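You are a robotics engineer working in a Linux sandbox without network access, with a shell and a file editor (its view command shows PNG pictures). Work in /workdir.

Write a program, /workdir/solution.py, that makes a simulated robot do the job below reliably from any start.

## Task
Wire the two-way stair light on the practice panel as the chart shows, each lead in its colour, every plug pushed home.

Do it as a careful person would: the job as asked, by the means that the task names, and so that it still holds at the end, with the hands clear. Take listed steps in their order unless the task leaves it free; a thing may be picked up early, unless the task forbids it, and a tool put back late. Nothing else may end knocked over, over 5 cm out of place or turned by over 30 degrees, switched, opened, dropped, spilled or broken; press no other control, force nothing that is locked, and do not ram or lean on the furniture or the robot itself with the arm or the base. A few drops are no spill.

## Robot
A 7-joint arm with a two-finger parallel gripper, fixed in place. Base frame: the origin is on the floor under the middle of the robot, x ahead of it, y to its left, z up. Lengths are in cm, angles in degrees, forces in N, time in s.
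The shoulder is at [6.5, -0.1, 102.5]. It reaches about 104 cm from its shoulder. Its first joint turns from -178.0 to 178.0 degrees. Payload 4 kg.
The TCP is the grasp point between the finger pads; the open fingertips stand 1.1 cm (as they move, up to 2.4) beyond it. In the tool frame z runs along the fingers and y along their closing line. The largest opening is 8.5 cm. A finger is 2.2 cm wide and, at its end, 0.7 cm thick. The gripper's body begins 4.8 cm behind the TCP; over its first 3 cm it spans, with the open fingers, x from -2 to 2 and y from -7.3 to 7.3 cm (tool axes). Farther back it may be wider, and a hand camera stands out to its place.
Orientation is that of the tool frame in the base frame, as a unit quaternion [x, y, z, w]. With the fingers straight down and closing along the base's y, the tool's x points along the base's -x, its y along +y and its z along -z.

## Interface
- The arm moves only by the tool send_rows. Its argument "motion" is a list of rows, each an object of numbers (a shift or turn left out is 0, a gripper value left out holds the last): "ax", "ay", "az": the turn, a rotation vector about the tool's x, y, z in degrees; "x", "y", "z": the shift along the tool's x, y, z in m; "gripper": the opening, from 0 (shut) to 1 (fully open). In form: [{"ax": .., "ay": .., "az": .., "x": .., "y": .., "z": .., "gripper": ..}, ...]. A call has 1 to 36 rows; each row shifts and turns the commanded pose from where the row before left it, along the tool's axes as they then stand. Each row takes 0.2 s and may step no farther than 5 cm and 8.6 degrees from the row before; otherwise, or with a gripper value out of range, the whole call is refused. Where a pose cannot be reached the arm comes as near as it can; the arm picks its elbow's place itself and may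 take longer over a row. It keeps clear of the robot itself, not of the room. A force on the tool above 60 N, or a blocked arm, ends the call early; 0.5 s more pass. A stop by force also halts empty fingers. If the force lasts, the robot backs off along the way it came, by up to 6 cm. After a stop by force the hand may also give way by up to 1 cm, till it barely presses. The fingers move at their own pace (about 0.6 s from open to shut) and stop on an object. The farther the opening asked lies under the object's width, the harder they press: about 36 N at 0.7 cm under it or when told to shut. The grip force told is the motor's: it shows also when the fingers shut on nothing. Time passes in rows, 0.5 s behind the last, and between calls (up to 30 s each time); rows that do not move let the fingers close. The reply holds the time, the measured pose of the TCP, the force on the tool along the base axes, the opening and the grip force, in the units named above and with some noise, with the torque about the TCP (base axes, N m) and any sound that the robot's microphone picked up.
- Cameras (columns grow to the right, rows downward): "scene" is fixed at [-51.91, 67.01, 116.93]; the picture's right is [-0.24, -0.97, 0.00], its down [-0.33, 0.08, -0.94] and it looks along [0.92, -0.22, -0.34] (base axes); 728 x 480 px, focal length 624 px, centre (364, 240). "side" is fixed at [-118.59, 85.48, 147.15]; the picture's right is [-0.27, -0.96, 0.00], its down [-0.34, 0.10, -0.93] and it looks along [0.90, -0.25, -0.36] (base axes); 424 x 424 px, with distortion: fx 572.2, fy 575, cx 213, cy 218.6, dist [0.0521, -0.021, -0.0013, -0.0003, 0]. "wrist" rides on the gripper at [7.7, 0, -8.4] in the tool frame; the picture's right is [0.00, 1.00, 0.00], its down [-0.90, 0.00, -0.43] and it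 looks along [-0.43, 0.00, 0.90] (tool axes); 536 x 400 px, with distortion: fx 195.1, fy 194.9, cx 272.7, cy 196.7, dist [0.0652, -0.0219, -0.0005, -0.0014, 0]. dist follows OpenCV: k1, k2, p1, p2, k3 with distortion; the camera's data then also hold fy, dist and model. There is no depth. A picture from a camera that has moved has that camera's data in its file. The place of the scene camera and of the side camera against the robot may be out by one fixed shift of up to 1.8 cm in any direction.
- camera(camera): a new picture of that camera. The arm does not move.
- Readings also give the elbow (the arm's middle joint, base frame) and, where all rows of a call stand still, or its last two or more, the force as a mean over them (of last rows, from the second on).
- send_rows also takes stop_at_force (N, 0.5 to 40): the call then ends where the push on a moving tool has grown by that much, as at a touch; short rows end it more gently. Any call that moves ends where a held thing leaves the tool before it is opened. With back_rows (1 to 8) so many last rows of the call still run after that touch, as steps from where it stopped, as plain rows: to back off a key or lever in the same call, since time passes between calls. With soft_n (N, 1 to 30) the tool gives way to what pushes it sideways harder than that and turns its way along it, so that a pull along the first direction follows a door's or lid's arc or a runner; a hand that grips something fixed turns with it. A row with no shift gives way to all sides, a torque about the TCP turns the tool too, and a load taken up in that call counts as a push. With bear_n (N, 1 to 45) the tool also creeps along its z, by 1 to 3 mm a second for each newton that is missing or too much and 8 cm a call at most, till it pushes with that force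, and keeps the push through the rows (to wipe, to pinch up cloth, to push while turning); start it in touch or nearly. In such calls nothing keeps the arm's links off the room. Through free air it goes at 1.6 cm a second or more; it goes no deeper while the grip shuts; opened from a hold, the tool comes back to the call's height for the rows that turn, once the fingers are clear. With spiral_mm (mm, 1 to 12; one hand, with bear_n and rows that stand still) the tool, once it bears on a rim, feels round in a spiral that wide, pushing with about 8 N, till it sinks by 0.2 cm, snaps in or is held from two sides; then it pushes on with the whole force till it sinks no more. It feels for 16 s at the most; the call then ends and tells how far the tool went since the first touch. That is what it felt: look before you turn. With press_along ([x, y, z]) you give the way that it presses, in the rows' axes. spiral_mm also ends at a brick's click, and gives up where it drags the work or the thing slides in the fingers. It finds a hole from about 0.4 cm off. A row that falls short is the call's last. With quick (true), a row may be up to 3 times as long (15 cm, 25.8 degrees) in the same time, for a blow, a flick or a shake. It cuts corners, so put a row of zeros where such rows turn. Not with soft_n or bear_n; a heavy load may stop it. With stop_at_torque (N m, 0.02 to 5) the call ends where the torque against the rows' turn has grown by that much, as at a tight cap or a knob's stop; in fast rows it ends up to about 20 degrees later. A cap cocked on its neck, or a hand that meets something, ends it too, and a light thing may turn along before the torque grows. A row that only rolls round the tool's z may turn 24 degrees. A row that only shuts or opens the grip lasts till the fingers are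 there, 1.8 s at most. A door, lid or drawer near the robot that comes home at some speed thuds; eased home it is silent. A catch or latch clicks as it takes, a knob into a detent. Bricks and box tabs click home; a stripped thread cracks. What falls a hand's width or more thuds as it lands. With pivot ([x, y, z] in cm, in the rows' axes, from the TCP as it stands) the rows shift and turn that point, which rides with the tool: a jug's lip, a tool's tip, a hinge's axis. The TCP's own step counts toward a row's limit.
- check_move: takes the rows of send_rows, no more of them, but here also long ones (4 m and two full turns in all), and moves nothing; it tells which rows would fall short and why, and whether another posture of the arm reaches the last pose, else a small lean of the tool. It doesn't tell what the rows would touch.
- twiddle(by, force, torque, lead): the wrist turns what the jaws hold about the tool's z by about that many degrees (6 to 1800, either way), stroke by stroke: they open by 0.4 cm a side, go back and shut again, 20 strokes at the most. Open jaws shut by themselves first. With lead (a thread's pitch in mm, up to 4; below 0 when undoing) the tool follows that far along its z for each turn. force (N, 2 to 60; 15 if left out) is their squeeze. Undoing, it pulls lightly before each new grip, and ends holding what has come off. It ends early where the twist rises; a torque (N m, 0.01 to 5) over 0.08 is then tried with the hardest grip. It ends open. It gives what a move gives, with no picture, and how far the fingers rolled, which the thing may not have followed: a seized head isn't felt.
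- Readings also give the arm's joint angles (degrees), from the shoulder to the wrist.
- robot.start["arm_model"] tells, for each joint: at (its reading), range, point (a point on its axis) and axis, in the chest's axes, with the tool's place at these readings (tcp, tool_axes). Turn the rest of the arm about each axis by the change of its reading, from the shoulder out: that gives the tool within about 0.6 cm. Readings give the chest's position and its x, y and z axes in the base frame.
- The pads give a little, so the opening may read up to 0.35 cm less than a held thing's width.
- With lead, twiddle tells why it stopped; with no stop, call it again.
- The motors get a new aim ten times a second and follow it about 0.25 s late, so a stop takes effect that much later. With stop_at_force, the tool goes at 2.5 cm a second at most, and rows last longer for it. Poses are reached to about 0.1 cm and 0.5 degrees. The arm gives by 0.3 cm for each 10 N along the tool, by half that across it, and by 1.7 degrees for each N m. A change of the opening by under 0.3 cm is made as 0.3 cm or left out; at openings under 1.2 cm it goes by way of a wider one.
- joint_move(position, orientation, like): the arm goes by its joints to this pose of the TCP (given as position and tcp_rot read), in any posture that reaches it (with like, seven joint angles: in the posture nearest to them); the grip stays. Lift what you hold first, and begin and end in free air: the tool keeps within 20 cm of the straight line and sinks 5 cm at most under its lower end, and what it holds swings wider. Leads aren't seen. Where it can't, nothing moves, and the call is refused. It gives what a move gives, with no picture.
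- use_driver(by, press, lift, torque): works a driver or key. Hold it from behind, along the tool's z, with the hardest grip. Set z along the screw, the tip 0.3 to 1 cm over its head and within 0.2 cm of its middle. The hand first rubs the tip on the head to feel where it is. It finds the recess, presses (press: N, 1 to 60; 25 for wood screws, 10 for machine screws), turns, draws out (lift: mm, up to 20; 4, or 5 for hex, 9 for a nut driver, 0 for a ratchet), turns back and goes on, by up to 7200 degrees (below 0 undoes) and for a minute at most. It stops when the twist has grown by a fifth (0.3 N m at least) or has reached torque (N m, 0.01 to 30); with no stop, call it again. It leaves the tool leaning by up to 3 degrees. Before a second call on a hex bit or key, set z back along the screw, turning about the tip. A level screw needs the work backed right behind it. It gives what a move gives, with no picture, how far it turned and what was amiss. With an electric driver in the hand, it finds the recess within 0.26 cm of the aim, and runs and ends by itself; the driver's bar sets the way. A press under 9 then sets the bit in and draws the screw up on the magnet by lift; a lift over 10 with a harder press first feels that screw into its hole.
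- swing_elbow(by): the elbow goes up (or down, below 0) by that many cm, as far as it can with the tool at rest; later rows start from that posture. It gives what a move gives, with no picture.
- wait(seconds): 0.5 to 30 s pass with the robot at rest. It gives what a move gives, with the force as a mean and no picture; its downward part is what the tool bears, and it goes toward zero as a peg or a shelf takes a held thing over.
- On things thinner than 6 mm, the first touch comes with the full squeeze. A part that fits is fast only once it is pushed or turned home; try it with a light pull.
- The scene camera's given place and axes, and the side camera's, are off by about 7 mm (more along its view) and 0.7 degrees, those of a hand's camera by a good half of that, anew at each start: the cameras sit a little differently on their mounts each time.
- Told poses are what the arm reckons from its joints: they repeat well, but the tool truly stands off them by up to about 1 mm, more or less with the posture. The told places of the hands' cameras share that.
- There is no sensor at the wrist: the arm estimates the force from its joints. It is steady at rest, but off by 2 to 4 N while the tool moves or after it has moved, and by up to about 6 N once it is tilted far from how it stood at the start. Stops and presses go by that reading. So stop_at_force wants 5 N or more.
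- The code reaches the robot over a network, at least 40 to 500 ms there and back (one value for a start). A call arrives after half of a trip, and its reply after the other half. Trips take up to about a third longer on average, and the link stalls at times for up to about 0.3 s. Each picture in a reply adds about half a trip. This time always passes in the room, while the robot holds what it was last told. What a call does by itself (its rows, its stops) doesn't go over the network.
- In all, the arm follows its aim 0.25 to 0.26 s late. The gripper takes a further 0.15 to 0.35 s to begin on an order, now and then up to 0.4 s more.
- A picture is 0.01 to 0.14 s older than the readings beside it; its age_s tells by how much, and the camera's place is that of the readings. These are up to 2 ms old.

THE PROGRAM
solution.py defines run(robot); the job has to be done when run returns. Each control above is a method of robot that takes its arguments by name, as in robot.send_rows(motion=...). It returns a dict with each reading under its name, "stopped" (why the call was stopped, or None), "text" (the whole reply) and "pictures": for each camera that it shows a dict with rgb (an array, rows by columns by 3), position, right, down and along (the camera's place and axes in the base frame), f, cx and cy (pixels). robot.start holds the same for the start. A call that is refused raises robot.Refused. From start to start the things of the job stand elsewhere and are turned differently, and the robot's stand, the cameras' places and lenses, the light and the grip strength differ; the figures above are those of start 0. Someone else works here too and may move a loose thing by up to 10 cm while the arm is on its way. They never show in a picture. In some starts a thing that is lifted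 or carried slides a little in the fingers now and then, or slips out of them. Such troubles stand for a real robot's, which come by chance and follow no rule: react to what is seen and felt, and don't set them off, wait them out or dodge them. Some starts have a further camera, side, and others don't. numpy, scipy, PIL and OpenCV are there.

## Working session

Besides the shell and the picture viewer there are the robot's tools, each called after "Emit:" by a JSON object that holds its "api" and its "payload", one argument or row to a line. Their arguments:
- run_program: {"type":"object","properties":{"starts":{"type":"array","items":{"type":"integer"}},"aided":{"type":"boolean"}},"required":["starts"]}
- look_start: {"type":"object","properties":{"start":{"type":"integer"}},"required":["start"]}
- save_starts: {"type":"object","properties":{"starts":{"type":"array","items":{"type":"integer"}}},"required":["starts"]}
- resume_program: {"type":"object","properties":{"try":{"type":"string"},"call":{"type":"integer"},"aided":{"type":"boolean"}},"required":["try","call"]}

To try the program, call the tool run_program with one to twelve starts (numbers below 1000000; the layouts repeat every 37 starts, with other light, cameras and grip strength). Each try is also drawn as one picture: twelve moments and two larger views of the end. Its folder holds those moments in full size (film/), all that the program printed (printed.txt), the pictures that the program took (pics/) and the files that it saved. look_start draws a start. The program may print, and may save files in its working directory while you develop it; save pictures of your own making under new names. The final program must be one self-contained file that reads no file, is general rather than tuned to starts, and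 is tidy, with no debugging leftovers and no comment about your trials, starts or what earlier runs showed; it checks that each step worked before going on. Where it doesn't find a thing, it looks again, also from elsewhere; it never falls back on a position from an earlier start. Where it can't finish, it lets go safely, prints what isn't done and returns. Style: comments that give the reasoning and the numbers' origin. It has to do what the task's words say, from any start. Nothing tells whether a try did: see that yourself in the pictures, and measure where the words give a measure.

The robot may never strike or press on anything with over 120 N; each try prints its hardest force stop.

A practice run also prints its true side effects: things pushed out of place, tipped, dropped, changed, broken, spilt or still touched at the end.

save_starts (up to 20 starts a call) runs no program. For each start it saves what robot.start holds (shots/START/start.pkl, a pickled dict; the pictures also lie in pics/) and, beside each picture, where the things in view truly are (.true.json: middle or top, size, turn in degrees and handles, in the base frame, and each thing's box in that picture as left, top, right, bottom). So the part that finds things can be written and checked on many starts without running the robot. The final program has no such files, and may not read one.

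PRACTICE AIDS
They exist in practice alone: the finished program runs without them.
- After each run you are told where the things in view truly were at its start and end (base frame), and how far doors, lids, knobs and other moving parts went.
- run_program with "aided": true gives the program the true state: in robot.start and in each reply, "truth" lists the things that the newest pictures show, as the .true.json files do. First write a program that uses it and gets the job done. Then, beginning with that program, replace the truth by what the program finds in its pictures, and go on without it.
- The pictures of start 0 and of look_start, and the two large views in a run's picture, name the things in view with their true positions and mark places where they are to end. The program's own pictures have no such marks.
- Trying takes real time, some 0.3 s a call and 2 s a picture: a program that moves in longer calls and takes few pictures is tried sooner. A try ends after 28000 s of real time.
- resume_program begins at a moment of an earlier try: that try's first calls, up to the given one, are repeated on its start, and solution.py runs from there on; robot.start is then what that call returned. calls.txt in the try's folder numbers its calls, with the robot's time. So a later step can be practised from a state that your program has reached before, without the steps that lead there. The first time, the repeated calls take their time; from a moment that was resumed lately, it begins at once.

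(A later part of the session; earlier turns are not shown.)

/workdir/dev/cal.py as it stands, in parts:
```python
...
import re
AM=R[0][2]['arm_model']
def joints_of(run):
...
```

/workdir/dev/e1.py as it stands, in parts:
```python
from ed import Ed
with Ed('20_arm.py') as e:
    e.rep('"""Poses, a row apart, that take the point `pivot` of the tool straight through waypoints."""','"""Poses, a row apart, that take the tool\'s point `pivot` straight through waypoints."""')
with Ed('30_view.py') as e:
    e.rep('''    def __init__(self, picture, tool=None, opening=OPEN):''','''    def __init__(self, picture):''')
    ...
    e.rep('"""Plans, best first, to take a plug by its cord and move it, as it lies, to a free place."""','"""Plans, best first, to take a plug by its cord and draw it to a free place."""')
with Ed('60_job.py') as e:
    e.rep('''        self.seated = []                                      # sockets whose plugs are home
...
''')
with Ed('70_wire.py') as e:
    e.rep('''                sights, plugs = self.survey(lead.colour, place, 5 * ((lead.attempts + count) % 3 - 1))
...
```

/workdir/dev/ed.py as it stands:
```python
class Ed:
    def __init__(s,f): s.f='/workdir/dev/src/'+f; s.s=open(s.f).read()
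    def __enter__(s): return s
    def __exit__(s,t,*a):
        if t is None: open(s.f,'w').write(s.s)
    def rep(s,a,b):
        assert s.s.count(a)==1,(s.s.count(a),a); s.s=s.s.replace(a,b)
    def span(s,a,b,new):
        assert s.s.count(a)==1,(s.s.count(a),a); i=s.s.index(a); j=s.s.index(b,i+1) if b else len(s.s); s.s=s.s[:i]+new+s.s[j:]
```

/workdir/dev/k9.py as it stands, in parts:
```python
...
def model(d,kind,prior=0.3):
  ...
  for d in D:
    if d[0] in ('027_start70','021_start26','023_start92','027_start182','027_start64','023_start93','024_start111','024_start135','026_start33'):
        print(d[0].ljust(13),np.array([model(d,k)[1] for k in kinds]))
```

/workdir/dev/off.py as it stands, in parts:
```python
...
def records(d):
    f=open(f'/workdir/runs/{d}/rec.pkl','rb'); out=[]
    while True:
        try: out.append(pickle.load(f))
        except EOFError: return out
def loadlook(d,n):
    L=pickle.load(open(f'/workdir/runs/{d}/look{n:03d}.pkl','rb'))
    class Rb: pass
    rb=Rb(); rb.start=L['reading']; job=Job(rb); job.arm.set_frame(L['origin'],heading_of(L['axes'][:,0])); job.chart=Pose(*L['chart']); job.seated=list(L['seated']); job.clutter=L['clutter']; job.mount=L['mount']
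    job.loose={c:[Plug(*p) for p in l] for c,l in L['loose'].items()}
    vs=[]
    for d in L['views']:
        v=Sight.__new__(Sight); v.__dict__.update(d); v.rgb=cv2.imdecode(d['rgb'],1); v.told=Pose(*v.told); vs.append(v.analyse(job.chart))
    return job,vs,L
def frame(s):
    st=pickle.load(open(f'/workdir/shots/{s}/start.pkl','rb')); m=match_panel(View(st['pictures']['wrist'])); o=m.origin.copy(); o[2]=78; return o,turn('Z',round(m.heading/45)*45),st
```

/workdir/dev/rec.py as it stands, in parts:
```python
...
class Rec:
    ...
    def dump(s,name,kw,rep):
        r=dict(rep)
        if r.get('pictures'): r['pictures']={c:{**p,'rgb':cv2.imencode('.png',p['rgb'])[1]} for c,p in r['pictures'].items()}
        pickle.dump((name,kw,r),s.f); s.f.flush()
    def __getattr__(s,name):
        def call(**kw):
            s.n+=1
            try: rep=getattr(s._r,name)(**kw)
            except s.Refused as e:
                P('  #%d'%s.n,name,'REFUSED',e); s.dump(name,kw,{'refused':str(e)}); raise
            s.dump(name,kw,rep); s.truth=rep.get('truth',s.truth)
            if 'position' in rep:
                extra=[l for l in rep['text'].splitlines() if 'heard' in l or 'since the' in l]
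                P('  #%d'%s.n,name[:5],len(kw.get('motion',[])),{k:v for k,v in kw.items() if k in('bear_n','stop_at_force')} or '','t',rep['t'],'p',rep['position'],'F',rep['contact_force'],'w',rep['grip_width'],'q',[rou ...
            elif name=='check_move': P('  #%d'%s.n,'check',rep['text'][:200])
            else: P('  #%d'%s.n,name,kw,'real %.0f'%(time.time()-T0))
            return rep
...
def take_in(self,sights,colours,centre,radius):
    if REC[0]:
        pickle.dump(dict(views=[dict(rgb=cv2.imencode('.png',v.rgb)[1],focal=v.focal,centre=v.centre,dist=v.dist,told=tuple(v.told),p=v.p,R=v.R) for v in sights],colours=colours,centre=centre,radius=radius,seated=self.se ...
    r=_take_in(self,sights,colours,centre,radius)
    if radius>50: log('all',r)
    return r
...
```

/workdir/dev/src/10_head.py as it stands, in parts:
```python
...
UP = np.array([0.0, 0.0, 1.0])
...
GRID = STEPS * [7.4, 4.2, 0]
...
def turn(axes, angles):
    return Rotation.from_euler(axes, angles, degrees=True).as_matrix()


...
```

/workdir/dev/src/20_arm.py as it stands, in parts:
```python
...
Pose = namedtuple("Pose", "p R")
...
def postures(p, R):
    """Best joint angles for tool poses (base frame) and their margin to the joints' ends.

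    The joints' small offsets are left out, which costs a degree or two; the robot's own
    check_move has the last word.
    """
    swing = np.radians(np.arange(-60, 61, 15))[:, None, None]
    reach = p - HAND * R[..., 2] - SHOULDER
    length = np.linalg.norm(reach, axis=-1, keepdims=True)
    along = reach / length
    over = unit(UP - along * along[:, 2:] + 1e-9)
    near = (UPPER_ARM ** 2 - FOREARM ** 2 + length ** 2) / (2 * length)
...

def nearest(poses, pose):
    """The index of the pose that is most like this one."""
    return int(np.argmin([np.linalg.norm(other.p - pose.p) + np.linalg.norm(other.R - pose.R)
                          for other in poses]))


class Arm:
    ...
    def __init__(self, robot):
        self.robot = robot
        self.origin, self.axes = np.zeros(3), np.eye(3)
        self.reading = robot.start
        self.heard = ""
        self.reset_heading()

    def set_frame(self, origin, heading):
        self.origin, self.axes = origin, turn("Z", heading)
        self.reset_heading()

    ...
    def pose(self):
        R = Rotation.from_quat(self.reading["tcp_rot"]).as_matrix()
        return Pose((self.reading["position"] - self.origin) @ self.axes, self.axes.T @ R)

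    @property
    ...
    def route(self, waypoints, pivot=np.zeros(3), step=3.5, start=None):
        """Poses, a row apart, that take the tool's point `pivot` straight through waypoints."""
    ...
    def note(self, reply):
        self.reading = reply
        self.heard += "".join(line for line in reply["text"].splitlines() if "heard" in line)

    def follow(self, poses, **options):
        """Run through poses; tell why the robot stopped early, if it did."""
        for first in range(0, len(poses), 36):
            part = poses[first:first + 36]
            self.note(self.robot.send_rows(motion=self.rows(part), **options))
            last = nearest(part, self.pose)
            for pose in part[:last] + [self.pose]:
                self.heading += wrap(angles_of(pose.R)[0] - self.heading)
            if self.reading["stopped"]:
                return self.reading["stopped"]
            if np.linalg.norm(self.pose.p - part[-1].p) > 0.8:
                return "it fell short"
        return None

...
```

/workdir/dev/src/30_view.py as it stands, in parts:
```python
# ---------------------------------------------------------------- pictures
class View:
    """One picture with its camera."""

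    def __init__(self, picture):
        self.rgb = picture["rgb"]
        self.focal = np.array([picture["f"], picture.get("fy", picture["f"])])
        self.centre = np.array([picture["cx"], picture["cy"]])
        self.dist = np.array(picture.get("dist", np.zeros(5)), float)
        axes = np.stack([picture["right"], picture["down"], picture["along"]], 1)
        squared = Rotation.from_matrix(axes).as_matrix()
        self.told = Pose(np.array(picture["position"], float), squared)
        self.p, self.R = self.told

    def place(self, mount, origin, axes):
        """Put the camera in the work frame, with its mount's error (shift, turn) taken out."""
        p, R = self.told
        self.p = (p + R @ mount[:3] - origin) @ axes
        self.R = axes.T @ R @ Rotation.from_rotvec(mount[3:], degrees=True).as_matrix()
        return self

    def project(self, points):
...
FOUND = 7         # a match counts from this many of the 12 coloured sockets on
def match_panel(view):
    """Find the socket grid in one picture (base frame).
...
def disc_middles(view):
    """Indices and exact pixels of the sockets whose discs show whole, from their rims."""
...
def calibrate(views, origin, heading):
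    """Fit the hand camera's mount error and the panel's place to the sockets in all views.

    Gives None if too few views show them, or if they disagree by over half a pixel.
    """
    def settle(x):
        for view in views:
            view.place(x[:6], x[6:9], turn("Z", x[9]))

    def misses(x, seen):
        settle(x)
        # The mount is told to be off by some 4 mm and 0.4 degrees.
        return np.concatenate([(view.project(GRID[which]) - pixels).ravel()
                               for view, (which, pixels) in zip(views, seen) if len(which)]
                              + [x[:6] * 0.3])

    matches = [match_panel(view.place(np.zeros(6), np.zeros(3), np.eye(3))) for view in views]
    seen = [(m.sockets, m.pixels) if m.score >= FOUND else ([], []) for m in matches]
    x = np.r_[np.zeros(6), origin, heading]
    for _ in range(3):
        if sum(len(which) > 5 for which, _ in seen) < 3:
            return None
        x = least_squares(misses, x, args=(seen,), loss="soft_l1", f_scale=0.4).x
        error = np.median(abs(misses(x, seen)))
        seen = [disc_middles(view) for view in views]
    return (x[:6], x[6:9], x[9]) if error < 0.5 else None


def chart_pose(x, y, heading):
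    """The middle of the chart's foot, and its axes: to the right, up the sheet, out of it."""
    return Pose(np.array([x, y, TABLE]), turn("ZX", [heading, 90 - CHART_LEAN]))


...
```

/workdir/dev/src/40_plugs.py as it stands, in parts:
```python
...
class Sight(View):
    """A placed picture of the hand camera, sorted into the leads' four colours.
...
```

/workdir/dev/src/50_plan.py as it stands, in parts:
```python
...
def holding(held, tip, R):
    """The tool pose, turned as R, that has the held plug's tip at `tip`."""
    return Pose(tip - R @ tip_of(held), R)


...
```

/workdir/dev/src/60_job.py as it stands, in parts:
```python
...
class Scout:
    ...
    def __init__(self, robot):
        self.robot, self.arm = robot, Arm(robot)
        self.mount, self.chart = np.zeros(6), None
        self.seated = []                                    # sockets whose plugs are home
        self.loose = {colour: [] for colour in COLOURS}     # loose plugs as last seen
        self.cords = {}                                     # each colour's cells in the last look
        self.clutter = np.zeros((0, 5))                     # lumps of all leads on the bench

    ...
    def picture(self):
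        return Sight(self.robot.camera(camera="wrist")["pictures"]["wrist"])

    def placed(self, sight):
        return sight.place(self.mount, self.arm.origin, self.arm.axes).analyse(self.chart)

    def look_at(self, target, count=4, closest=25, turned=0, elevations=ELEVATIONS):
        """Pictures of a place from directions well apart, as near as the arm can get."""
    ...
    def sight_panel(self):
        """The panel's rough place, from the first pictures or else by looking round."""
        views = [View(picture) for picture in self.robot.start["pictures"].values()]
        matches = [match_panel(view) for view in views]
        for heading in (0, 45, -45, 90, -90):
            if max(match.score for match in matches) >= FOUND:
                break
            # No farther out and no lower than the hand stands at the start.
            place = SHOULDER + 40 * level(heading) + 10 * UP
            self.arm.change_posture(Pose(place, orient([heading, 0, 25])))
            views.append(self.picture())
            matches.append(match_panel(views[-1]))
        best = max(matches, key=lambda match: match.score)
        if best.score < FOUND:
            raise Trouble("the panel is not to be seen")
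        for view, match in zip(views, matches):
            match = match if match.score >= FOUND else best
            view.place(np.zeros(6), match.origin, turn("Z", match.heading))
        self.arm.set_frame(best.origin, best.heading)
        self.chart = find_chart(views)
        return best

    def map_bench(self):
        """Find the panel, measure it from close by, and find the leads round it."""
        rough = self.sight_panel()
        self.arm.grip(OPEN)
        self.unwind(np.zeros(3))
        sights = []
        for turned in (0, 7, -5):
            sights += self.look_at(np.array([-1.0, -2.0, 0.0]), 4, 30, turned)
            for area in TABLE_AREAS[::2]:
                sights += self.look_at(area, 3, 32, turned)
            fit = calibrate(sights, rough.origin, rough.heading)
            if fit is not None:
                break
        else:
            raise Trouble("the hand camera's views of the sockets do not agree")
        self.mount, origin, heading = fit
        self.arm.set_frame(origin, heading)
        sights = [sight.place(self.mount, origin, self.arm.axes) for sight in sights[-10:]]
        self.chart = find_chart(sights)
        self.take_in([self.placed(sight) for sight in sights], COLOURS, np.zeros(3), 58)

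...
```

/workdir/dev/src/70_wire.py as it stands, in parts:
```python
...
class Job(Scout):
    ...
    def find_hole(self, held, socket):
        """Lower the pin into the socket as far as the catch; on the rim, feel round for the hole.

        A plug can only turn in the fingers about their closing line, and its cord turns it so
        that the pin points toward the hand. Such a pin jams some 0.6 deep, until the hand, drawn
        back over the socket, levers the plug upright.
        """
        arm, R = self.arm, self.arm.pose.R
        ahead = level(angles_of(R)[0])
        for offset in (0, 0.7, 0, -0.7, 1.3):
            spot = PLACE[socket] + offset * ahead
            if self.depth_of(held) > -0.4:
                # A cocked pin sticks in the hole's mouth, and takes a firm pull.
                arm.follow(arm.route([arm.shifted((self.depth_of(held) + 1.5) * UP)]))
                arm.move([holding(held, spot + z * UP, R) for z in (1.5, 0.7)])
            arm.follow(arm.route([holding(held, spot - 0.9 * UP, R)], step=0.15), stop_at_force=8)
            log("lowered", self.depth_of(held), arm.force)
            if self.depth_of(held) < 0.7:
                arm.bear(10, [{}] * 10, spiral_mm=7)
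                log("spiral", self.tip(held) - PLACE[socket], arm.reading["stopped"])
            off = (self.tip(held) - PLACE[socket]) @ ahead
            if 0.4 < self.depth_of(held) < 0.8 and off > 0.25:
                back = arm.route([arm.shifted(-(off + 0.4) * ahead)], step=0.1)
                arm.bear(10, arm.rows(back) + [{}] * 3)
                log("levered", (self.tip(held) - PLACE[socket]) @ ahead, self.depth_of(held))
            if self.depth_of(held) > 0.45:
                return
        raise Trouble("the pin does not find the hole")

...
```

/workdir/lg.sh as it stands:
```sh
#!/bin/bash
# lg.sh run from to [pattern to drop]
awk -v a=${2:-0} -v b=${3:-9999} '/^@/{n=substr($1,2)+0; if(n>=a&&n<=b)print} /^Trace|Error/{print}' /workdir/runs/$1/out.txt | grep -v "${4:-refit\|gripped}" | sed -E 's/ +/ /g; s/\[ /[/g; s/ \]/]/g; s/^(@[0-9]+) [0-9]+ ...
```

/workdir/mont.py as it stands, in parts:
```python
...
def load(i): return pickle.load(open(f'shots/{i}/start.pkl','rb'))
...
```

```bash
cd /workdir/dev; cp -r src src_run027; cat > ed3.py <<'E'
from ed import Ed
with Ed('20_arm.py') as e:
    e.rep('''def nearest(poses, pose):''','''def joint_twists(model, reading):
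    """How one degree more in each of the five middle joints turns and shifts the base frame."""
    p, R, twists = np.array(reading["chest position"]), np.transpose(reading["chest axes"]), []
    for at, now, point, axis in zip(model["at"], reading["joint angles"], model["point"],
                                    np.array(model["axis"])):
        twists.append(np.r_[R @ axis, np.cross(p + R @ point, R @ axis)])
        spin = Rotation.from_rotvec((now - at) * axis, degrees=True).as_matrix()
        p, R = p + R @ (point - spin @ point), R @ spin
    return np.radians(twists[1:-1])


def corrected(pose, twists, offsets):
    """Where the hand, or its camera, truly is if the joints' zeros are off by these angles."""
    spin, shift = np.split(offsets @ twists, 2)
    return Pose(pose.p + shift + np.cross(spin, pose.p),
                Rotation.from_rotvec(spin).as_matrix() @ pose.R)


def nearest(poses, pose):''')
    e.rep('''        self.reading = robot.start
        self.heard = ""
''','''        self.offsets, self.heard = np.zeros(5), ""
        self.note(robot.start)
''')
    e.rep('''        R = Rotation.from_quat(self.reading["tcp_rot"]).as_matrix()
        return Pose((self.reading["position"] - self.origin) @ self.axes, self.axes.T @ R)
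''','''        told = Pose(np.array(self.reading["position"]),
                    Rotation.from_quat(self.reading["tcp_rot"]).as_matrix())
        p, R = corrected(told, self.twists, self.offsets)
        return Pose((p - self.origin) @ self.axes, self.axes.T @ R)
''')
    e.rep('''        self.reading = reply
''','''        self.reading, self.twists = reply, joint_twists(self.robot.start["arm_model"], reply)
''')
    e.rep('''            if np.linalg.norm(self.pose.p - part[-1].p) > 0.8:
''','''            # On a long way the joints' offsets alone can make up half a centimetre.
            if np.linalg.norm(self.pose.p - part[-1].p) > 1.1:
''')
    e.rep('''    The joints' small offsets are left out, which''','''    The links' small offsets are left out, which''')
with Ed('30_view.py') as e:
    e.rep('''    """One picture with its camera."""

    def __init__(self, picture):
        self.rgb = picture["rgb"]
''','''    """One picture with its camera, and the joints' twists if that rides on the hand."""

    def __init__(self, picture, twists=np.zeros((5, 6))):
        self.rgb, self.twists = picture["rgb"], twists
''')
    e.rep('''    def place(self, mount, origin, axes):
        """Put the camera in the work frame, with its mount's error (shift, turn) taken out."""
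        p, R = self.told
        self.p = (p + R @ mount[:3] - origin) @ axes
        self.R = axes.T @ R @ Rotation.from_rotvec(mount[3:], degrees=True).as_matrix()
''','''    def place(self, origin, axes, errors=np.zeros(11)):
        """Put the camera in the work frame; errors are its mount's (shift, turn) and the joints'."""
        p, R = corrected(self.told, self.twists, errors[6:])
        self.p = (p + R @ errors[:3] - origin) @ axes
        self.R = axes.T @ R @ Rotation.from_rotvec(errors[3:6], degrees=True).as_matrix()
''')
    e.span('''    """Fit the hand camera's mount error''','''def chart_pose''','''    """Fit the errors of camera mount and joints, and the panel's place, to the sockets in view.

    The first joint's error is taken up by the panel's place, the last one's by the mount. Gives
    None if too few views show the sockets, or if they disagree by over half a pixel.
    """
    def misses(x, seen):
        for view in views:
            view.place(x[11:14], turn("Z", x[14]), x[:11])
        # The mount is told to be off by some 4 mm and 0.4 degrees, the joints by less.
        return np.concatenate([(view.project(GRID[which]) - pixels).ravel()
                               for view, (which, pixels) in zip(views, seen) if len(which)]
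                              + [0.3 * x[:6], x[6:11]])

    matches = [match_panel(view.place(np.zeros(3), np.eye(3))) for view in views]
    seen = [(m.sockets, m.pixels) if m.score >= FOUND else ([], []) for m in matches]
    x = np.r_[np.zeros(11), origin, heading]
    for _ in range(3):
        if sum(len(which) > 5 for which, _ in seen) < 6:
            return None
        x = least_squares(misses, x, args=(seen,), loss="soft_l1", f_scale=0.4).x
        error = np.median(abs(misses(x, seen)))
        seen = [disc_middles(view) for view in views]
    log("calibrated", x, error, [len(which) for which, _ in seen])
    return (x[:11], x[11:14], x[14]) if error < 0.5 else None


''')
with Ed('60_job.py') as e:
    e.rep("self.mount, self.chart = np.zeros(6), None","self.errors, self.chart = np.zeros(11), None")
    e.rep('''        return Sight(self.robot.camera(camera="wrist")["pictures"]["wrist"])
''','''        """A picture is older than the pose told with it, so the arm has to be quite at rest."""
        self.arm.note(self.robot.wait(seconds=0.5))
        return Sight(self.robot.camera(camera="wrist")["pictures"]["wrist"], self.arm.twists)
''')
    e.rep("sight.place(self.mount, self.arm.origin, self.arm.axes).analyse","sight.place(self.arm.origin, self.arm.axes, self.errors).analyse")
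    e.rep('view.place(np.zeros(6), match.origin, turn("Z", match.heading))','view.place(match.origin, turn("Z", match.heading))')
    e.rep('''            sights += self.look_at(np.array([-1.0, -2.0, 0.0]), 4, 30, turned)
''','''            # Many postures, and low ones as for plugging in, tell the joints' errors apart.
            sights += self.look_at(np.array([0.0, 0.0, 0.0]), 6, 25, turned + 7, (36, 50, 75))
            sights += self.look_at(np.array([-1.0, -2.0, 0.0]), 4, 30, turned)
''')
    e.rep('''        self.mount, origin, heading = fit
        self.arm.set_frame(origin, heading)
        sights = [sight.place(self.mount, origin, self.arm.axes) for sight in sights[-10:]]
''','''        self.errors, origin, heading = fit
        self.arm.offsets = self.errors[6:]
        self.arm.set_frame(origin, heading)
        sights = [sight.place(origin, self.arm.axes, self.errors) for sight in sights[-10:]]
''')
    e.rep("np.array([0.0, 0.0, 0.0]), 6","np.zeros(3), 6")
with Ed('70_wire.py') as e:
    e.rep('''            arm.follow(arm.route([holding(held, spot - 0.9 * UP, R)], step=0.15), stop_at_force=8)
''','''            down = [holding(held, spot + z * UP, R) for z in (0.5, -0.9)]
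            arm.follow(arm.route(down, step=0.15), stop_at_force=8)
''')
s=open('rec.py').read().replace("mount=self.mount","errors=self.errors").replace("told=tuple(v.told),","told=tuple(v.told),twists=v.twists,").replace("if k not in('pictures',)}","if k not in('pictures',)},arm_model=self.robot.start['arm_model']")
# keep the record small: no pictures but the close-ups
s=s.replace("s.dump(name,kw,rep); s.truth","(name!='check_move') and s.dump(name,kw,rep); s.truth").replace("cv2.imencode('.png',p['rgb'])[1]} for c,p in r['pictures'].items()}","cv2.imencode('.jpg',p['rgb'],[cv2.IMWRITE_JPEG_QUALITY,90])[1]} for c,p in r['pictures'].items()}")
s=s.replace("            if 'position' in rep:","            if name=='wait': pass\n            elif 'position' in rep:")
open('rec.py','w').write(s)
s=open('off.py').read().replace("rb=Rb(); rb.start=L['reading'];","rb=Rb(); rb.start=dict(L['reading'],arm_model=L.get('arm_model') or pickle.load(open('/workdir/shots/0/start.pkl','rb'))['arm_model']);").replace("job.mount=L['mount']","job.errors=L['errors'] if 'errors' in L else np.r_[L['mount'],np.zeros(5)]; job.arm.offsets=job.errors[6:]")
open('off.py','w').write(s)
E
python ed3.py; cat > k13.py <<'E'
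exec(open('off.py').read())
log=print
R=records('027_start64'); vs=[]
for name,kw,r in R:
    if 'joint angles' in r: last=r
    if name=='camera':
        p=dict(r['pictures']['wrist']); p['rgb']=cv2.imdecode(p['rgb'],1); vs.append(View(p,joint_twists(R[0][2]['arm_model'],last)))
t=time.time(); calibrate(vs[:10],np.array([55.2,26.1,78]),-44.8); calibrate(vs[:20],np.array([55.2,26.1,78]),-44.8); print(time.time()-t); print(repr(R[0][2]['text'])[:300])
E
python k13.py
```

```text
calibrated [  0.2   -0.05  -0.05  -0.1   -0.17   0.48   0.24  -0.04  -0.35   0.27   0.45  55.21  26.11  77.97 -45.14] 0.07551956559774453 [14, 14, 14, 14, 8, 2, 5, 9, 9, 12]
calibrated [  0.19  -0.05  -0.05  -0.08  -0.16   0.45   0.22  -0.06  -0.35   0.27   0.46  55.22  26.13  77.98 -45.09] 0.06673357420476123 [14, 14, 14, 14, 8, 3, 6, 9, 11, 12, 14, 14, 13, 14, 8, 1, 8, 9, 14, 11]
2.30936336517334
't: 0.0\nposition: [11.74, 35.73, 108.07]\ntcp_rot: [0.001, 1.0, 0.003, -0.002]\ncontact_force: [0.0, 0.0, 0.0]\nmoment: [0.0, 0.0, 0.0]\ngrip_width: 8.51\ngrip_force: 0.0\njoint angles: [80.0, 6.9, -0.5, 92.8, -0.2, 80.0, 99.4]\nelbow: [7.39, 4.81, 144.29]\nchest position: [0.02, -0.0, 102.49]\nche
```

```bash
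cd /workdir; W=175 bash lg.sh 027_start175 140 330 'refit\|gripped\|pushed\|lowered\|spiral\|gaps' | head -14; echo; W=175 bash lg.sh 027_start71 170 1200 'refit\|gripped\|pushed\|lowered\|spiral\|gaps\|inspected' | awk 'NR<=8 || /height|trouble/' | head -44
```

```text
@149 inspected 2
@149 height fuse IN [0.1 -0.05 -0.05]
@149 height supply L [-0.1 0.05 0]
@162 found [switch B C | lamp L] [34.1 3.81 -3.09] [r[37.5 4.4 -3.3][0.31 -0.95 0] q0.91 | r[34.2 3.7 -3.3][-0.06 -1 -0] q0.90]
@162 plan c19.0 r[34.2 3.7 -3.3][-0.06 -1 -0] q0.90 a135 d0.5 m0 pick[86 0 45] -> None [22 -12.4 -1.1] [90 0 45] n4
@185 found [switch B C | lamp L] [22 -11.08 -3.07] [r[32.7 -2.3 -3.3][0.92 -0.38 0] q0.98 | r[21.3 -10.9 -3.3][0.1 -0.99 -0] q0.87]
@185 plan c11.7 r[21.3 -10.9 -3.3][0.1 -0.99 -0] q0.87 a64 d0.5 m0 pick[96 0 -26] -> switch B C [7.4 2.1 4.8] [90 0 64] n7
@222 found [lamp L] [5.92 -7 -1] [r[10.4 -9.2 -2][-0.32 -0.67 -0.67] q0.99]
@222 plan c3.2 r[10.4 -9.2 -2][-0.32 -0.67 -0.67] q0.99 a64 d1.1 m0 pick[81 17 19] -> lamp L [14.5 2.7 4.8] [80 0 64] n5
@262 inspected 4
@262 height switch B C [-0.05 -0.05 0.05]
@262 height lamp L [0 0.05 0.05 0.05 0.05]
@279 found [switch A C | fuse OUT] [-41.32 3.51 -3.33] [r[-44.9 1.7 -3.3][0.45 -0.89 0] q0.90 | r[-41.3 3.5 -3.3][0.45 -0.89 0] q0.90]
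@279 plan c4.9 r[-41.3 3.5 -3.3][0.45 -0.89 0] q0.90 a120 d0.5 m0 pick[117 0 30] -> None [-37.5 -1.8 -1] [120 0 30] n4

@177 height supply L [0.2 -0.05 -0.05 0.05 0.05]
@190 found [switch B C | lamp L] [36.73 -0.43 -3.31] [r[40.5 1.3 -3.3][0.45 -0.89 0] q0.87 | r[36.7 -0.4 -3.3][0.47 -0.88 0] q0.84]
@190 plan c15.0 r[40.5 1.3 -3.3][0.45 -0.89 0] q0.87 a105 d0.5 m0 pick[117 0 15] -> None [38.2 -11.3 -1] [120 0 15] n4
@213 found [switch B C | lamp L] [38.04 -11.01 -3.22] [r[38 -11.1 -3.3][0.19 -0.98 0] q0.84 | r[32.2 -10.7 -3.3][0.06 -1 0] q0.84]
@213 plan c14.0 r[38 -11.1 -3.3][0.19 -0.98 0] q0.84 a72 d0.5 m0 pick[101 0 -18] -> lamp L [15.9 2.4 4.5] [120 0 72] n7
@246 found [switch B C] [11.84 -7 -1] [r[16 -10.9 -2.6][0.59 -0.64 -0.49] q0.84]
@246 plan c10.0 r[16 -10.9 -2.6][0.59 -0.64 -0.49] q0.84 a64 d0.8 m0 pick[138 10 4] -> switch B C [7.4 2.4 4.8] [90 0 64] n5
@316 height switch B C [0.1 0 0.05]
@316 height lamp L [-0.25 -0.05 0.05]
@415 height switch A C [-0.15 -0.05 0]
@415 height fuse OUT [0 0.1 0]
@509 trouble something is caught under the plug False
@654 trouble the plug did not snap home False
@678 trouble the plug did not arrive: it fell short False
@725 height switch A 1 [0 0 0 0]
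@725 height switch B 1 [0 0 0.05 0.1]
@800 trouble something is caught under the plug False
@848 height switch A 2 [0.05 0 -0.05]
@848 height switch B 2 [0.1 -0.05 -0.15]
@976 trouble the plug did not snap home False
@1013 trouble something is caught under the plug False
@1082 trouble the plug did not snap home False
@1107 trouble the fingers did not close on the plug alone False
```

```bash
cd /workdir; ls; ls dev; wc -l dev/src/*; ls -d runs/* 2>/dev/null | tail -30; cat lg.sh
```

```text
__pycache__
build.sh
dev
final.sh
lg.sh
mo.py
mont.py
pics
push.sh
runs
shots
solution.py
start0
v
ba0.pkl
ba0.py
cal.pkl
cal.py
cal_all.pkl
charts.py
chk.py
crop.py
crops.py
e1.py
e2.py
e3.py
e4.py
e5.py
e6.py
e7.py
e8.py
ed.py
ed1.py
ed2.py
ed3.py
edge.py
f1.py
f2.py
f3.py
final_run025.py
g1.py
g2.py
g3.py
g4.py
g5.py
h1.py
h2.py
h3.py
h4.py
h5.py
hi.py
k1.py
k10.py
k11.py
k12.py
k13.py
k2.py
k3.py
k4.py
k5.py
k6.py
k7.py
k8.py
k9.py
lib0.py
m1.py
m2.py
mp.py
off.py
p1.pkl
p1.py
p2.py
p_tmp.py
pinch.py
proud.py
proud2.py
proud3.py
proud4.py
reach.py
rec.py
res_ins.py
resume.py
resume_squeeze.py
rims.py
shapes.pkl
shapes.py
side.py
snapf.py
src
src_ctx2
src_ctx5a
src_ctx6a
src_run021
src_run023
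src_run024
src_run025
src_run027
stats.py
t1.py
t2.py
t3.py
t4.py
t5.py
t6.py
t7.py
t8.py
t9.py
tc.py
tg.py
tg2.py
tw.py
   109 dev/src/10_head.py
   242 dev/src/20_arm.py
   200 dev/src/30_view.py
   402 dev/src/40_plugs.py
   425 dev/src/50_plan.py
   213 dev/src/60_job.py
   461 dev/src/70_wire.py
  2052 total
runs/024_start131
runs/024_start134
runs/024_start135
runs/024_start136
runs/024_start137
runs/024_start85
runs/025_start27
runs/025_start28
runs/025_start29
runs/025_start30
runs/025_start31
runs/025_start32
runs/025_start33
runs/025_start34
runs/025_start35
runs/025_start36
runs/026_start27
runs/026_start31
runs/026_start33
runs/026_start34
runs/027_start101
runs/027_start108
runs/027_start175
runs/027_start182
runs/027_start48
runs/027_start54
runs/027_start64
runs/027_start68
runs/027_start70
runs/027_start71
#!/bin/bash
# lg.sh run from to [pattern to drop]
awk -v a=${2:-0} -v b=${3:-9999} '/^@/{n=substr($1,2)+0; if(n>=a&&n<=b)print} /^Trace|Error/{print}' /workdir/runs/$1/out.txt | grep -v "${4:-refit\|gripped}" | sed -E 's/ +/ /g; s/\[ /[/g; s/ \]/]/g; s/^(@[0-9]+) [0-9]+s/\1/; s/; the commanded.*//; s/the arm was stopped: stopped //; s/-0\. /0 /g; s/\. / /g; s/\.\]/]/g' | cut -c1-${W:-210}
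```

```bash
cd /workdir/dev/src; cat 10_head.py 20_arm.py
```

```text
"""Wire the two-way stair light on the practice panel.

Lengths are in cm, angles in degrees. Once the panel is found, everything is reckoned in the
panel's frame: origin in socket 1 of switch A, x to the right, y to the back, z up.
"""
import itertools
from collections import namedtuple

import cv2
import numpy as np
from scipy.optimize import least_squares
from scipy.sparse.csgraph import dijkstra
from scipy.spatial import cKDTree
from scipy.spatial.transform import Rotation

UP = np.array([0.0, 0.0, 1.0])

# ---------------------------------------------------------------- the equipment
# All sizes were measured in calibrated pictures of the hand camera.
# Sockets: (column, row, colour); columns are 7.4 apart, rows 4.2.
SOCKETS = {
    "supply L": (0, 0, "red"), "fuse IN": (1, 0, "red"), "switch A C": (2, 0, "red"),
    "switch B C": (3, 0, "red"), "lamp L": (4, 0, "red"),
    "supply N": (0, 1, "black"), "fuse OUT": (1, 1, "red"), "switch A 1": (2, 1, "yellow"),
    "switch B 1": (3, 1, "yellow"), "lamp N": (4, 1, "black"),
    "supply E": (0, 2, "green"), "switch A 2": (2, 2, "yellow"),
    "switch B 2": (3, 2, "yellow"), "lamp E": (4, 2, "green"),
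}
STEPS = np.array([(column - 2, 1 - row, 0) for column, row, _ in SOCKETS.values()], float)
GRID = STEPS * [7.4, 4.2, 0]
GRID_COLOURS = np.array([colour for _, _, colour in SOCKETS.values()])
PLACE = dict(zip(SOCKETS, GRID))
COLOURS = ("red", "yellow", "green", "black")
DISC = 1.05                                   # radius of a socket's coloured disc
TABLE = -4.0                                  # the panel is 4 high
PANEL = np.array([[-19.3, -6.95, TABLE], [17.4, 12.8, 0.0]])
# The panel is screwed to the middle of a bench 120 wide, with a wall at its right end.
BENCH_FRONT, WALL = -21.0, 60.0
# Fuse, two toggles and lamp, as spheres (x, y, z, radius).
FITTINGS = np.array([
    [-9.6, 8.4, 0.3, 1.5], [-7.2, 8.4, 0.3, 1.5], [-1.0, 8.1, 1.0, 1.3], [6.4, 8.1, 1.0, 1.3],
    [13.8, 8.2, -0.6, 2.2], [13.8, 8.2, 2.0, 1.3], [13.8, 8.2, 3.8, 1.5]])
# The chart is an A3 sheet that leans back; its drawing repeats the socket grid a little larger.
CHART_SIZE, CHART_LEAN = (42.2, 30.1), 30.5
CHART_DOTS = STEPS[:, :2] * [8.02, 4.68] + [1.0, 10.8]

# A plug along its axis, from its middle: pin tip, front and rear of the body, end of the sleeve.
TIP, FRONT, REAR, SLEEVE = 2.8, 1.2, -1.8, -2.8
BODY_R = 0.71                                 # the body is a hexagon, 1.3 across its flats
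LYING = 0.67                                  # height of a lying plug's axis

OPEN = 2.8        # working opening: 0.7 of room beside a plug, and clear of its twin 4 away
FINGER_END, FINGER_HALF = 2.4, 1.1            # nearly shut fingers, from the robot's data


def unit(v):
    return v / np.linalg.norm(v, axis=-1, keepdims=True)


def level(heading):
    """The horizontal direction with this heading."""
    return np.array([np.cos(np.radians(heading)), np.sin(np.radians(heading)), 0.0])


def heading_of(v):
    return np.degrees(np.arctan2(v[1], v[0]))


def wrap(angle):
    return (angle + 180) % 360 - 180


def turn(axes, angles):
    return Rotation.from_euler(axes, angles, degrees=True).as_matrix()


def angle_between(a, b):
    return np.degrees(np.arccos(np.clip(np.sum(a * b, -1), -1, 1)))


def hand_boxes(opening):
    """The hand as boxes (low and high corner) in the tool frame, from its outline in pictures."""
    h = opening / 2
    paired = [(1.1, h, h + 0.7, 1.4, FINGER_END), (1.1, h, h + 1.35, -1.8, 1.4),
              (1.4, h, h + 3.1, -3.3, -1.8), (1.95, h - 0.2, h + 4.0, -5.0, -3.3)]
    boxes = [[(-x, y0, z0), (x, y1, z1)] for x, a, b, z0, z1 in paired
             for y0, y1 in ((a, b), (-b, -a))]
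    boxes += [[(-1.95, -6.5, -8.6), (1.95, 6.5, -5.0)],        # knuckles
              [(-1.4, -4.3, -10.5), (1.4, 4.3, -8.6)],         # palm
              [(-5.5, -1.7, -12.4), (-3.0, 1.7, -8.5)],        # connector
              [(-3.8, -3.8, -24.0), (3.8, 3.8, -10.4)],        # motor and flange
              [(3.7, -1.3, -13.0), (9.9, 1.3, -8.5)],          # hand camera
              [(3.5, -4.8, -17.0), (7.9, 4.8, -14.0)],         # the arm's own camera
              [(-5.5, -5.5, -35.5), (5.5, 5.5, -24.0)]]        # wrist
    return np.array(boxes)


def box_corners(boxes):
    pick = np.array(list(itertools.product((0, 1), repeat=3)))
    return boxes[:, pick, np.arange(3)]


def box_distance(points, low, high):
    """Signed distance of points from a box."""
    beyond = np.maximum(low - points, points - high)
    outside = np.maximum(beyond, 0)
    return np.sqrt(np.sum(outside * outside, -1)) + np.minimum(beyond.max(-1), 0)


# ---------------------------------------------------------------- the arm
Pose = namedtuple("Pose", "p R")
DOWN = np.diag([1.0, -1.0, -1.0])             # fingers down, camera toward heading 0
CAMERA = np.array([7.7, 0.0, -8.4])           # in the tool frame
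# Shoulder, link lengths and joint ranges, from the robot's arm model.
SHOULDER = np.array([6.0, 0.0, 102.5])
UPPER_ARM, FOREARM, HAND = 42.1, 31.45, 30.95
LIMITS = np.array([175.0, 126.0, 175.0, 145.0, 175.0, 117.0, 175.0])


class Trouble(Exception):
    """A step did not come out as planned."""


def orient(angles):
    """Tool axes from heading (of the camera's side), roll, and lean (toward the camera's side)."""
    return turn("ZXY", np.asarray(angles, float) * [1, 1, -1]) @ DOWN


def angles_of(R):
    return Rotation.from_matrix(R @ DOWN).as_euler("ZXY", degrees=True) * [1, 1, -1]


def postures(p, R):
    """Best joint angles for tool poses (base frame) and their margin to the joints' ends.

    The links' small offsets are left out, which costs a degree or two; the robot's own
    check_move has the last word.
    """
    swing = np.radians(np.arange(-60, 61, 15))[:, None, None]
    reach = p - HAND * R[..., 2] - SHOULDER
    length = np.linalg.norm(reach, axis=-1, keepdims=True)
    along = reach / length
    over = unit(UP - along * along[:, 2:] + 1e-9)
    near = (UPPER_ARM ** 2 - FOREARM ** 2 + length ** 2) / (2 * length)
    out = np.sqrt(np.maximum(UPPER_ARM ** 2 - near ** 2, 1e-4))
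    elbow = near * along + out * (np.cos(swing) * over + np.sin(swing) * np.cross(along, over))
    upper, fore = unit(elbow), unit(reach - elbow)
    hinge = unit(np.cross(upper, fore))
    q1 = np.arctan2(upper[..., 1], upper[..., 0])
    side = np.stack([-np.sin(q1), np.cos(q1), 0 * q1], -1)

    def about(a, b, axis):
        return np.arctan2(np.sum(np.cross(a, b) * axis, -1), np.sum(a * b, -1))

    options = []
    for flip in (1, -1):
        wrist = flip * unit(np.cross(fore, R[..., 2]) + 1e-9)
        options.append(np.degrees(np.stack([
            q1, np.arccos(upper[..., 2]), -about(side, hinge, upper), about(upper, fore, hinge),
            -about(hinge, wrist, fore), about(fore, R[..., 2], wrist),
            -about(wrist, -R[..., 1], R[..., 2])], -1)))
    q = np.concatenate(options)
    margin = np.minimum((LIMITS - abs(q)).min(-1), q[..., 3] - 10)
    margin = np.where(np.tile(elbow[..., 2], (2, 1)) > -2, margin, -90)
    comfort = np.minimum(margin, 20) - 3 * abs(np.tile(swing[:, 0], (2, 1))) - 0.02 * abs(q[..., 4])
    best = comfort.argmax(0), np.arange(len(p))
    return q[best], margin[best]


def joint_twists(model, reading):
    """How one degree more in each of the five middle joints turns and shifts the base frame."""
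    p, R, twists = np.array(reading["chest position"]), np.transpose(reading["chest axes"]), []
    for at, now, point, axis in zip(model["at"], reading["joint angles"], model["point"],
                                    np.array(model["axis"])):
        twists.append(np.r_[R @ axis, np.cross(p + R @ point, R @ axis)])
        spin = Rotation.from_rotvec((now - at) * axis, degrees=True).as_matrix()
        p, R = p + R @ (point - spin @ point), R @ spin
    return np.radians(twists[1:-1])


def corrected(pose, twists, offsets):
    """Where the hand, or its camera, truly is if the joints' zeros are off by these angles."""
    spin, shift = np.split(offsets @ twists, 2)
    return Pose(pose.p + shift + np.cross(spin, pose.p),
                Rotation.from_rotvec(spin).as_matrix() @ pose.R)


def nearest(poses, pose):
    """The index of the pose that is most like this one."""
    return int(np.argmin([np.linalg.norm(other.p - pose.p) + np.linalg.norm(other.R - pose.R)
                          for other in poses]))


class Arm:
    """Moves the tool in the work frame. Every move is reckoned from the pose last measured."""

    def __init__(self, robot):
        self.robot = robot
        self.origin, self.axes = np.zeros(3), np.eye(3)
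        self.offsets, self.heard = np.zeros(5), ""
        self.note(robot.start)
        self.reset_heading()

    def set_frame(self, origin, heading):
        self.origin, self.axes = origin, turn("Z", heading)
        self.reset_heading()

    def to_base(self, p, R):
        return self.origin + p @ self.axes.T, self.axes @ R

    @property
    def pose(self):
        told = Pose(np.array(self.reading["position"]),
                    Rotation.from_quat(self.reading["tcp_rot"]).as_matrix())
        p, R = corrected(told, self.twists, self.offsets)
        return Pose((p - self.origin) @ self.axes, self.axes.T @ R)

    @property
    def force(self):
        return self.reading["contact_force"] @ self.axes

    @property
    def opening(self):
        return self.reading["grip_width"]

    @property
    def shoulder(self):
        return (SHOULDER - self.origin) @ self.axes

    def reset_heading(self):
        self.heading = self.unwound(angles_of(self.pose.R)[0], self.pose.p)

    def unwound(self, heading, p):
        """The last joint's two ends meet where the camera faces the robot: count from opposite."""
        outward = heading_of(p - self.shoulder)
        return outward + wrap(heading - outward)

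    def margin(self, p, R):
        """How far (degrees) the joints stay from their ends at these poses."""
        return postures(*self.to_base(np.reshape(p, (-1, 3)), np.reshape(R, (-1, 3, 3))))[1]

    def route(self, waypoints, pivot=np.zeros(3), step=3.5, start=None):
        """Poses, a row apart, that take the tool's point `pivot` straight through waypoints."""
        here = self.pose if start is None else start
        a = angles_of(here.R)
        a[0] = (self.heading + wrap(a[0] - self.heading) if start is None
                else self.unwound(a[0], here.p))
        at, poses = here.p + here.R @ pivot, []
        for p, R in waypoints:
            b, to = angles_of(R), p + R @ pivot
            small_turn = a[0] + wrap(b[0] - a[0])
            b[0] = small_turn if abs(small_turn - a[0]) < 20 else self.unwound(b[0], p)
            turning = np.hypot(abs(b[0] - a[0]) + abs(b[1] - a[1]), b[2] - a[2])
            swept = np.linalg.norm(to - at) + np.radians(turning) * np.linalg.norm(pivot)
            n = int(np.ceil(max(swept / step, turning / 7.5, 1e-6)))
            share = np.arange(1, n + 1)[:, None] / n
            poses += [Pose(q - S @ pivot, S)
                      for q, S in zip(at + share * (to - at), orient(a + share * (b - a)))]
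            a, at = b, to
        return poses

    def rows(self, poses):
        rows = []
        for a, b in zip([self.pose] + poses, poses):
            shift = a.R.T @ (b.p - a.p) / 100
            spin = Rotation.from_matrix(a.R.T @ b.R).as_rotvec(degrees=True)
            rows.append(dict(zip(("x", "y", "z", "ax", "ay", "az"), map(float, (*shift, *spin)))))
        return rows

    def can_follow(self, poses):
        stride = -(-len(poses) // 35)
        rows = self.rows(poses[stride - 1:-1:stride] + poses[-1:])
        try:
            return "would fall short" not in self.robot.check_move(motion=rows)
        except self.robot.Refused:
            return False

    def note(self, reply):
        self.reading, self.twists = reply, joint_twists(self.robot.start["arm_model"], reply)
        self.heard += "".join(line for line in reply["text"].splitlines() if "heard" in line)

    def follow(self, poses, **options):
        """Run through poses; tell why the robot stopped early, if it did."""
        for first in range(0, len(poses), 36):
            part = poses[first:first + 36]
            self.note(self.robot.send_rows(motion=self.rows(part), **options))
            last = nearest(part, self.pose)
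            for pose in part[:last] + [self.pose]:
                self.heading += wrap(angles_of(pose.R)[0] - self.heading)
            if self.reading["stopped"]:
                return self.reading["stopped"]
            # On a long way the joints' offsets alone can make up half a centimetre.
            if np.linalg.norm(self.pose.p - part[-1].p) > 1.1:
                return "it fell short"
        return None

    def move(self, waypoints, pivot=np.zeros(3), step=3.5):
        stopped = self.follow(self.route(waypoints, pivot, step))
        if stopped:
            raise Trouble("the arm was stopped: " + stopped)

    def shifted(self, shift):
        return Pose(self.pose.p + shift, self.pose.R)

    def lean(self, shift):
        """Shift the arm's aim slowly; against something firm that changes only the force."""
        self.follow(self.route([self.shifted(shift)], step=0.2))

    def grip(self, opening):
        self.note(self.robot.send_rows(motion=[{"gripper": opening / 8.5}]))

    def bear(self, force, rows, **options):
        """Keep pressing straight down through the rows."""
        self.note(self.robot.send_rows(motion=rows, bear_n=force, **options,
                                       press_along=(-UP @ self.pose.R).tolist()))

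    def lift_elbow(self):
        """Left to itself the elbow droops sideways, toward the room and the joints' ends."""
        p, R = self.to_base(*self.pose)
        reach = p - HAND * R[:, 2] - SHOULDER
        arm = self.reading["elbow"] - SHOULDER
        along = unit(reach) * (arm @ unit(reach))
        highest = along[2] + np.linalg.norm(arm - along) * np.linalg.norm(unit(reach)[:2])
        if highest - arm[2] > 5:
            self.note(self.robot.swing_elbow(by=float(min(highest - arm[2] - 1, 25))))

    @property
    def wound_up(self):
        joints = self.reading["joint angles"]
        return joints[1] < 0 or abs(joints[2]) > 110 or abs(joints[4]) > 150

    def change_posture(self, pose):
        """Go by the joints to a pose in free air, into the posture with most room to move on."""
        p, R = self.to_base(*pose)
        like = postures(p[None], R[None])[0][0]
        try:
            self.note(self.robot.joint_move(
                position=p.tolist(), orientation=Rotation.from_matrix(R).as_quat().tolist(),
                like=like.tolist()))
        except self.robot.Refused:
            return False
        self.reset_heading()
        return not self.reading["stopped"]

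    def looking(self, target, heading, elevation, distance):
        """The pose whose camera sees target a little above the fingers in its picture."""
        R = orient([heading, 0, 100 - elevation])
        back = UP * np.sin(np.radians(elevation)) - level(heading) * np.cos(np.radians(elevation))
        return Pose(target + distance * back - R @ CAMERA, R)
```

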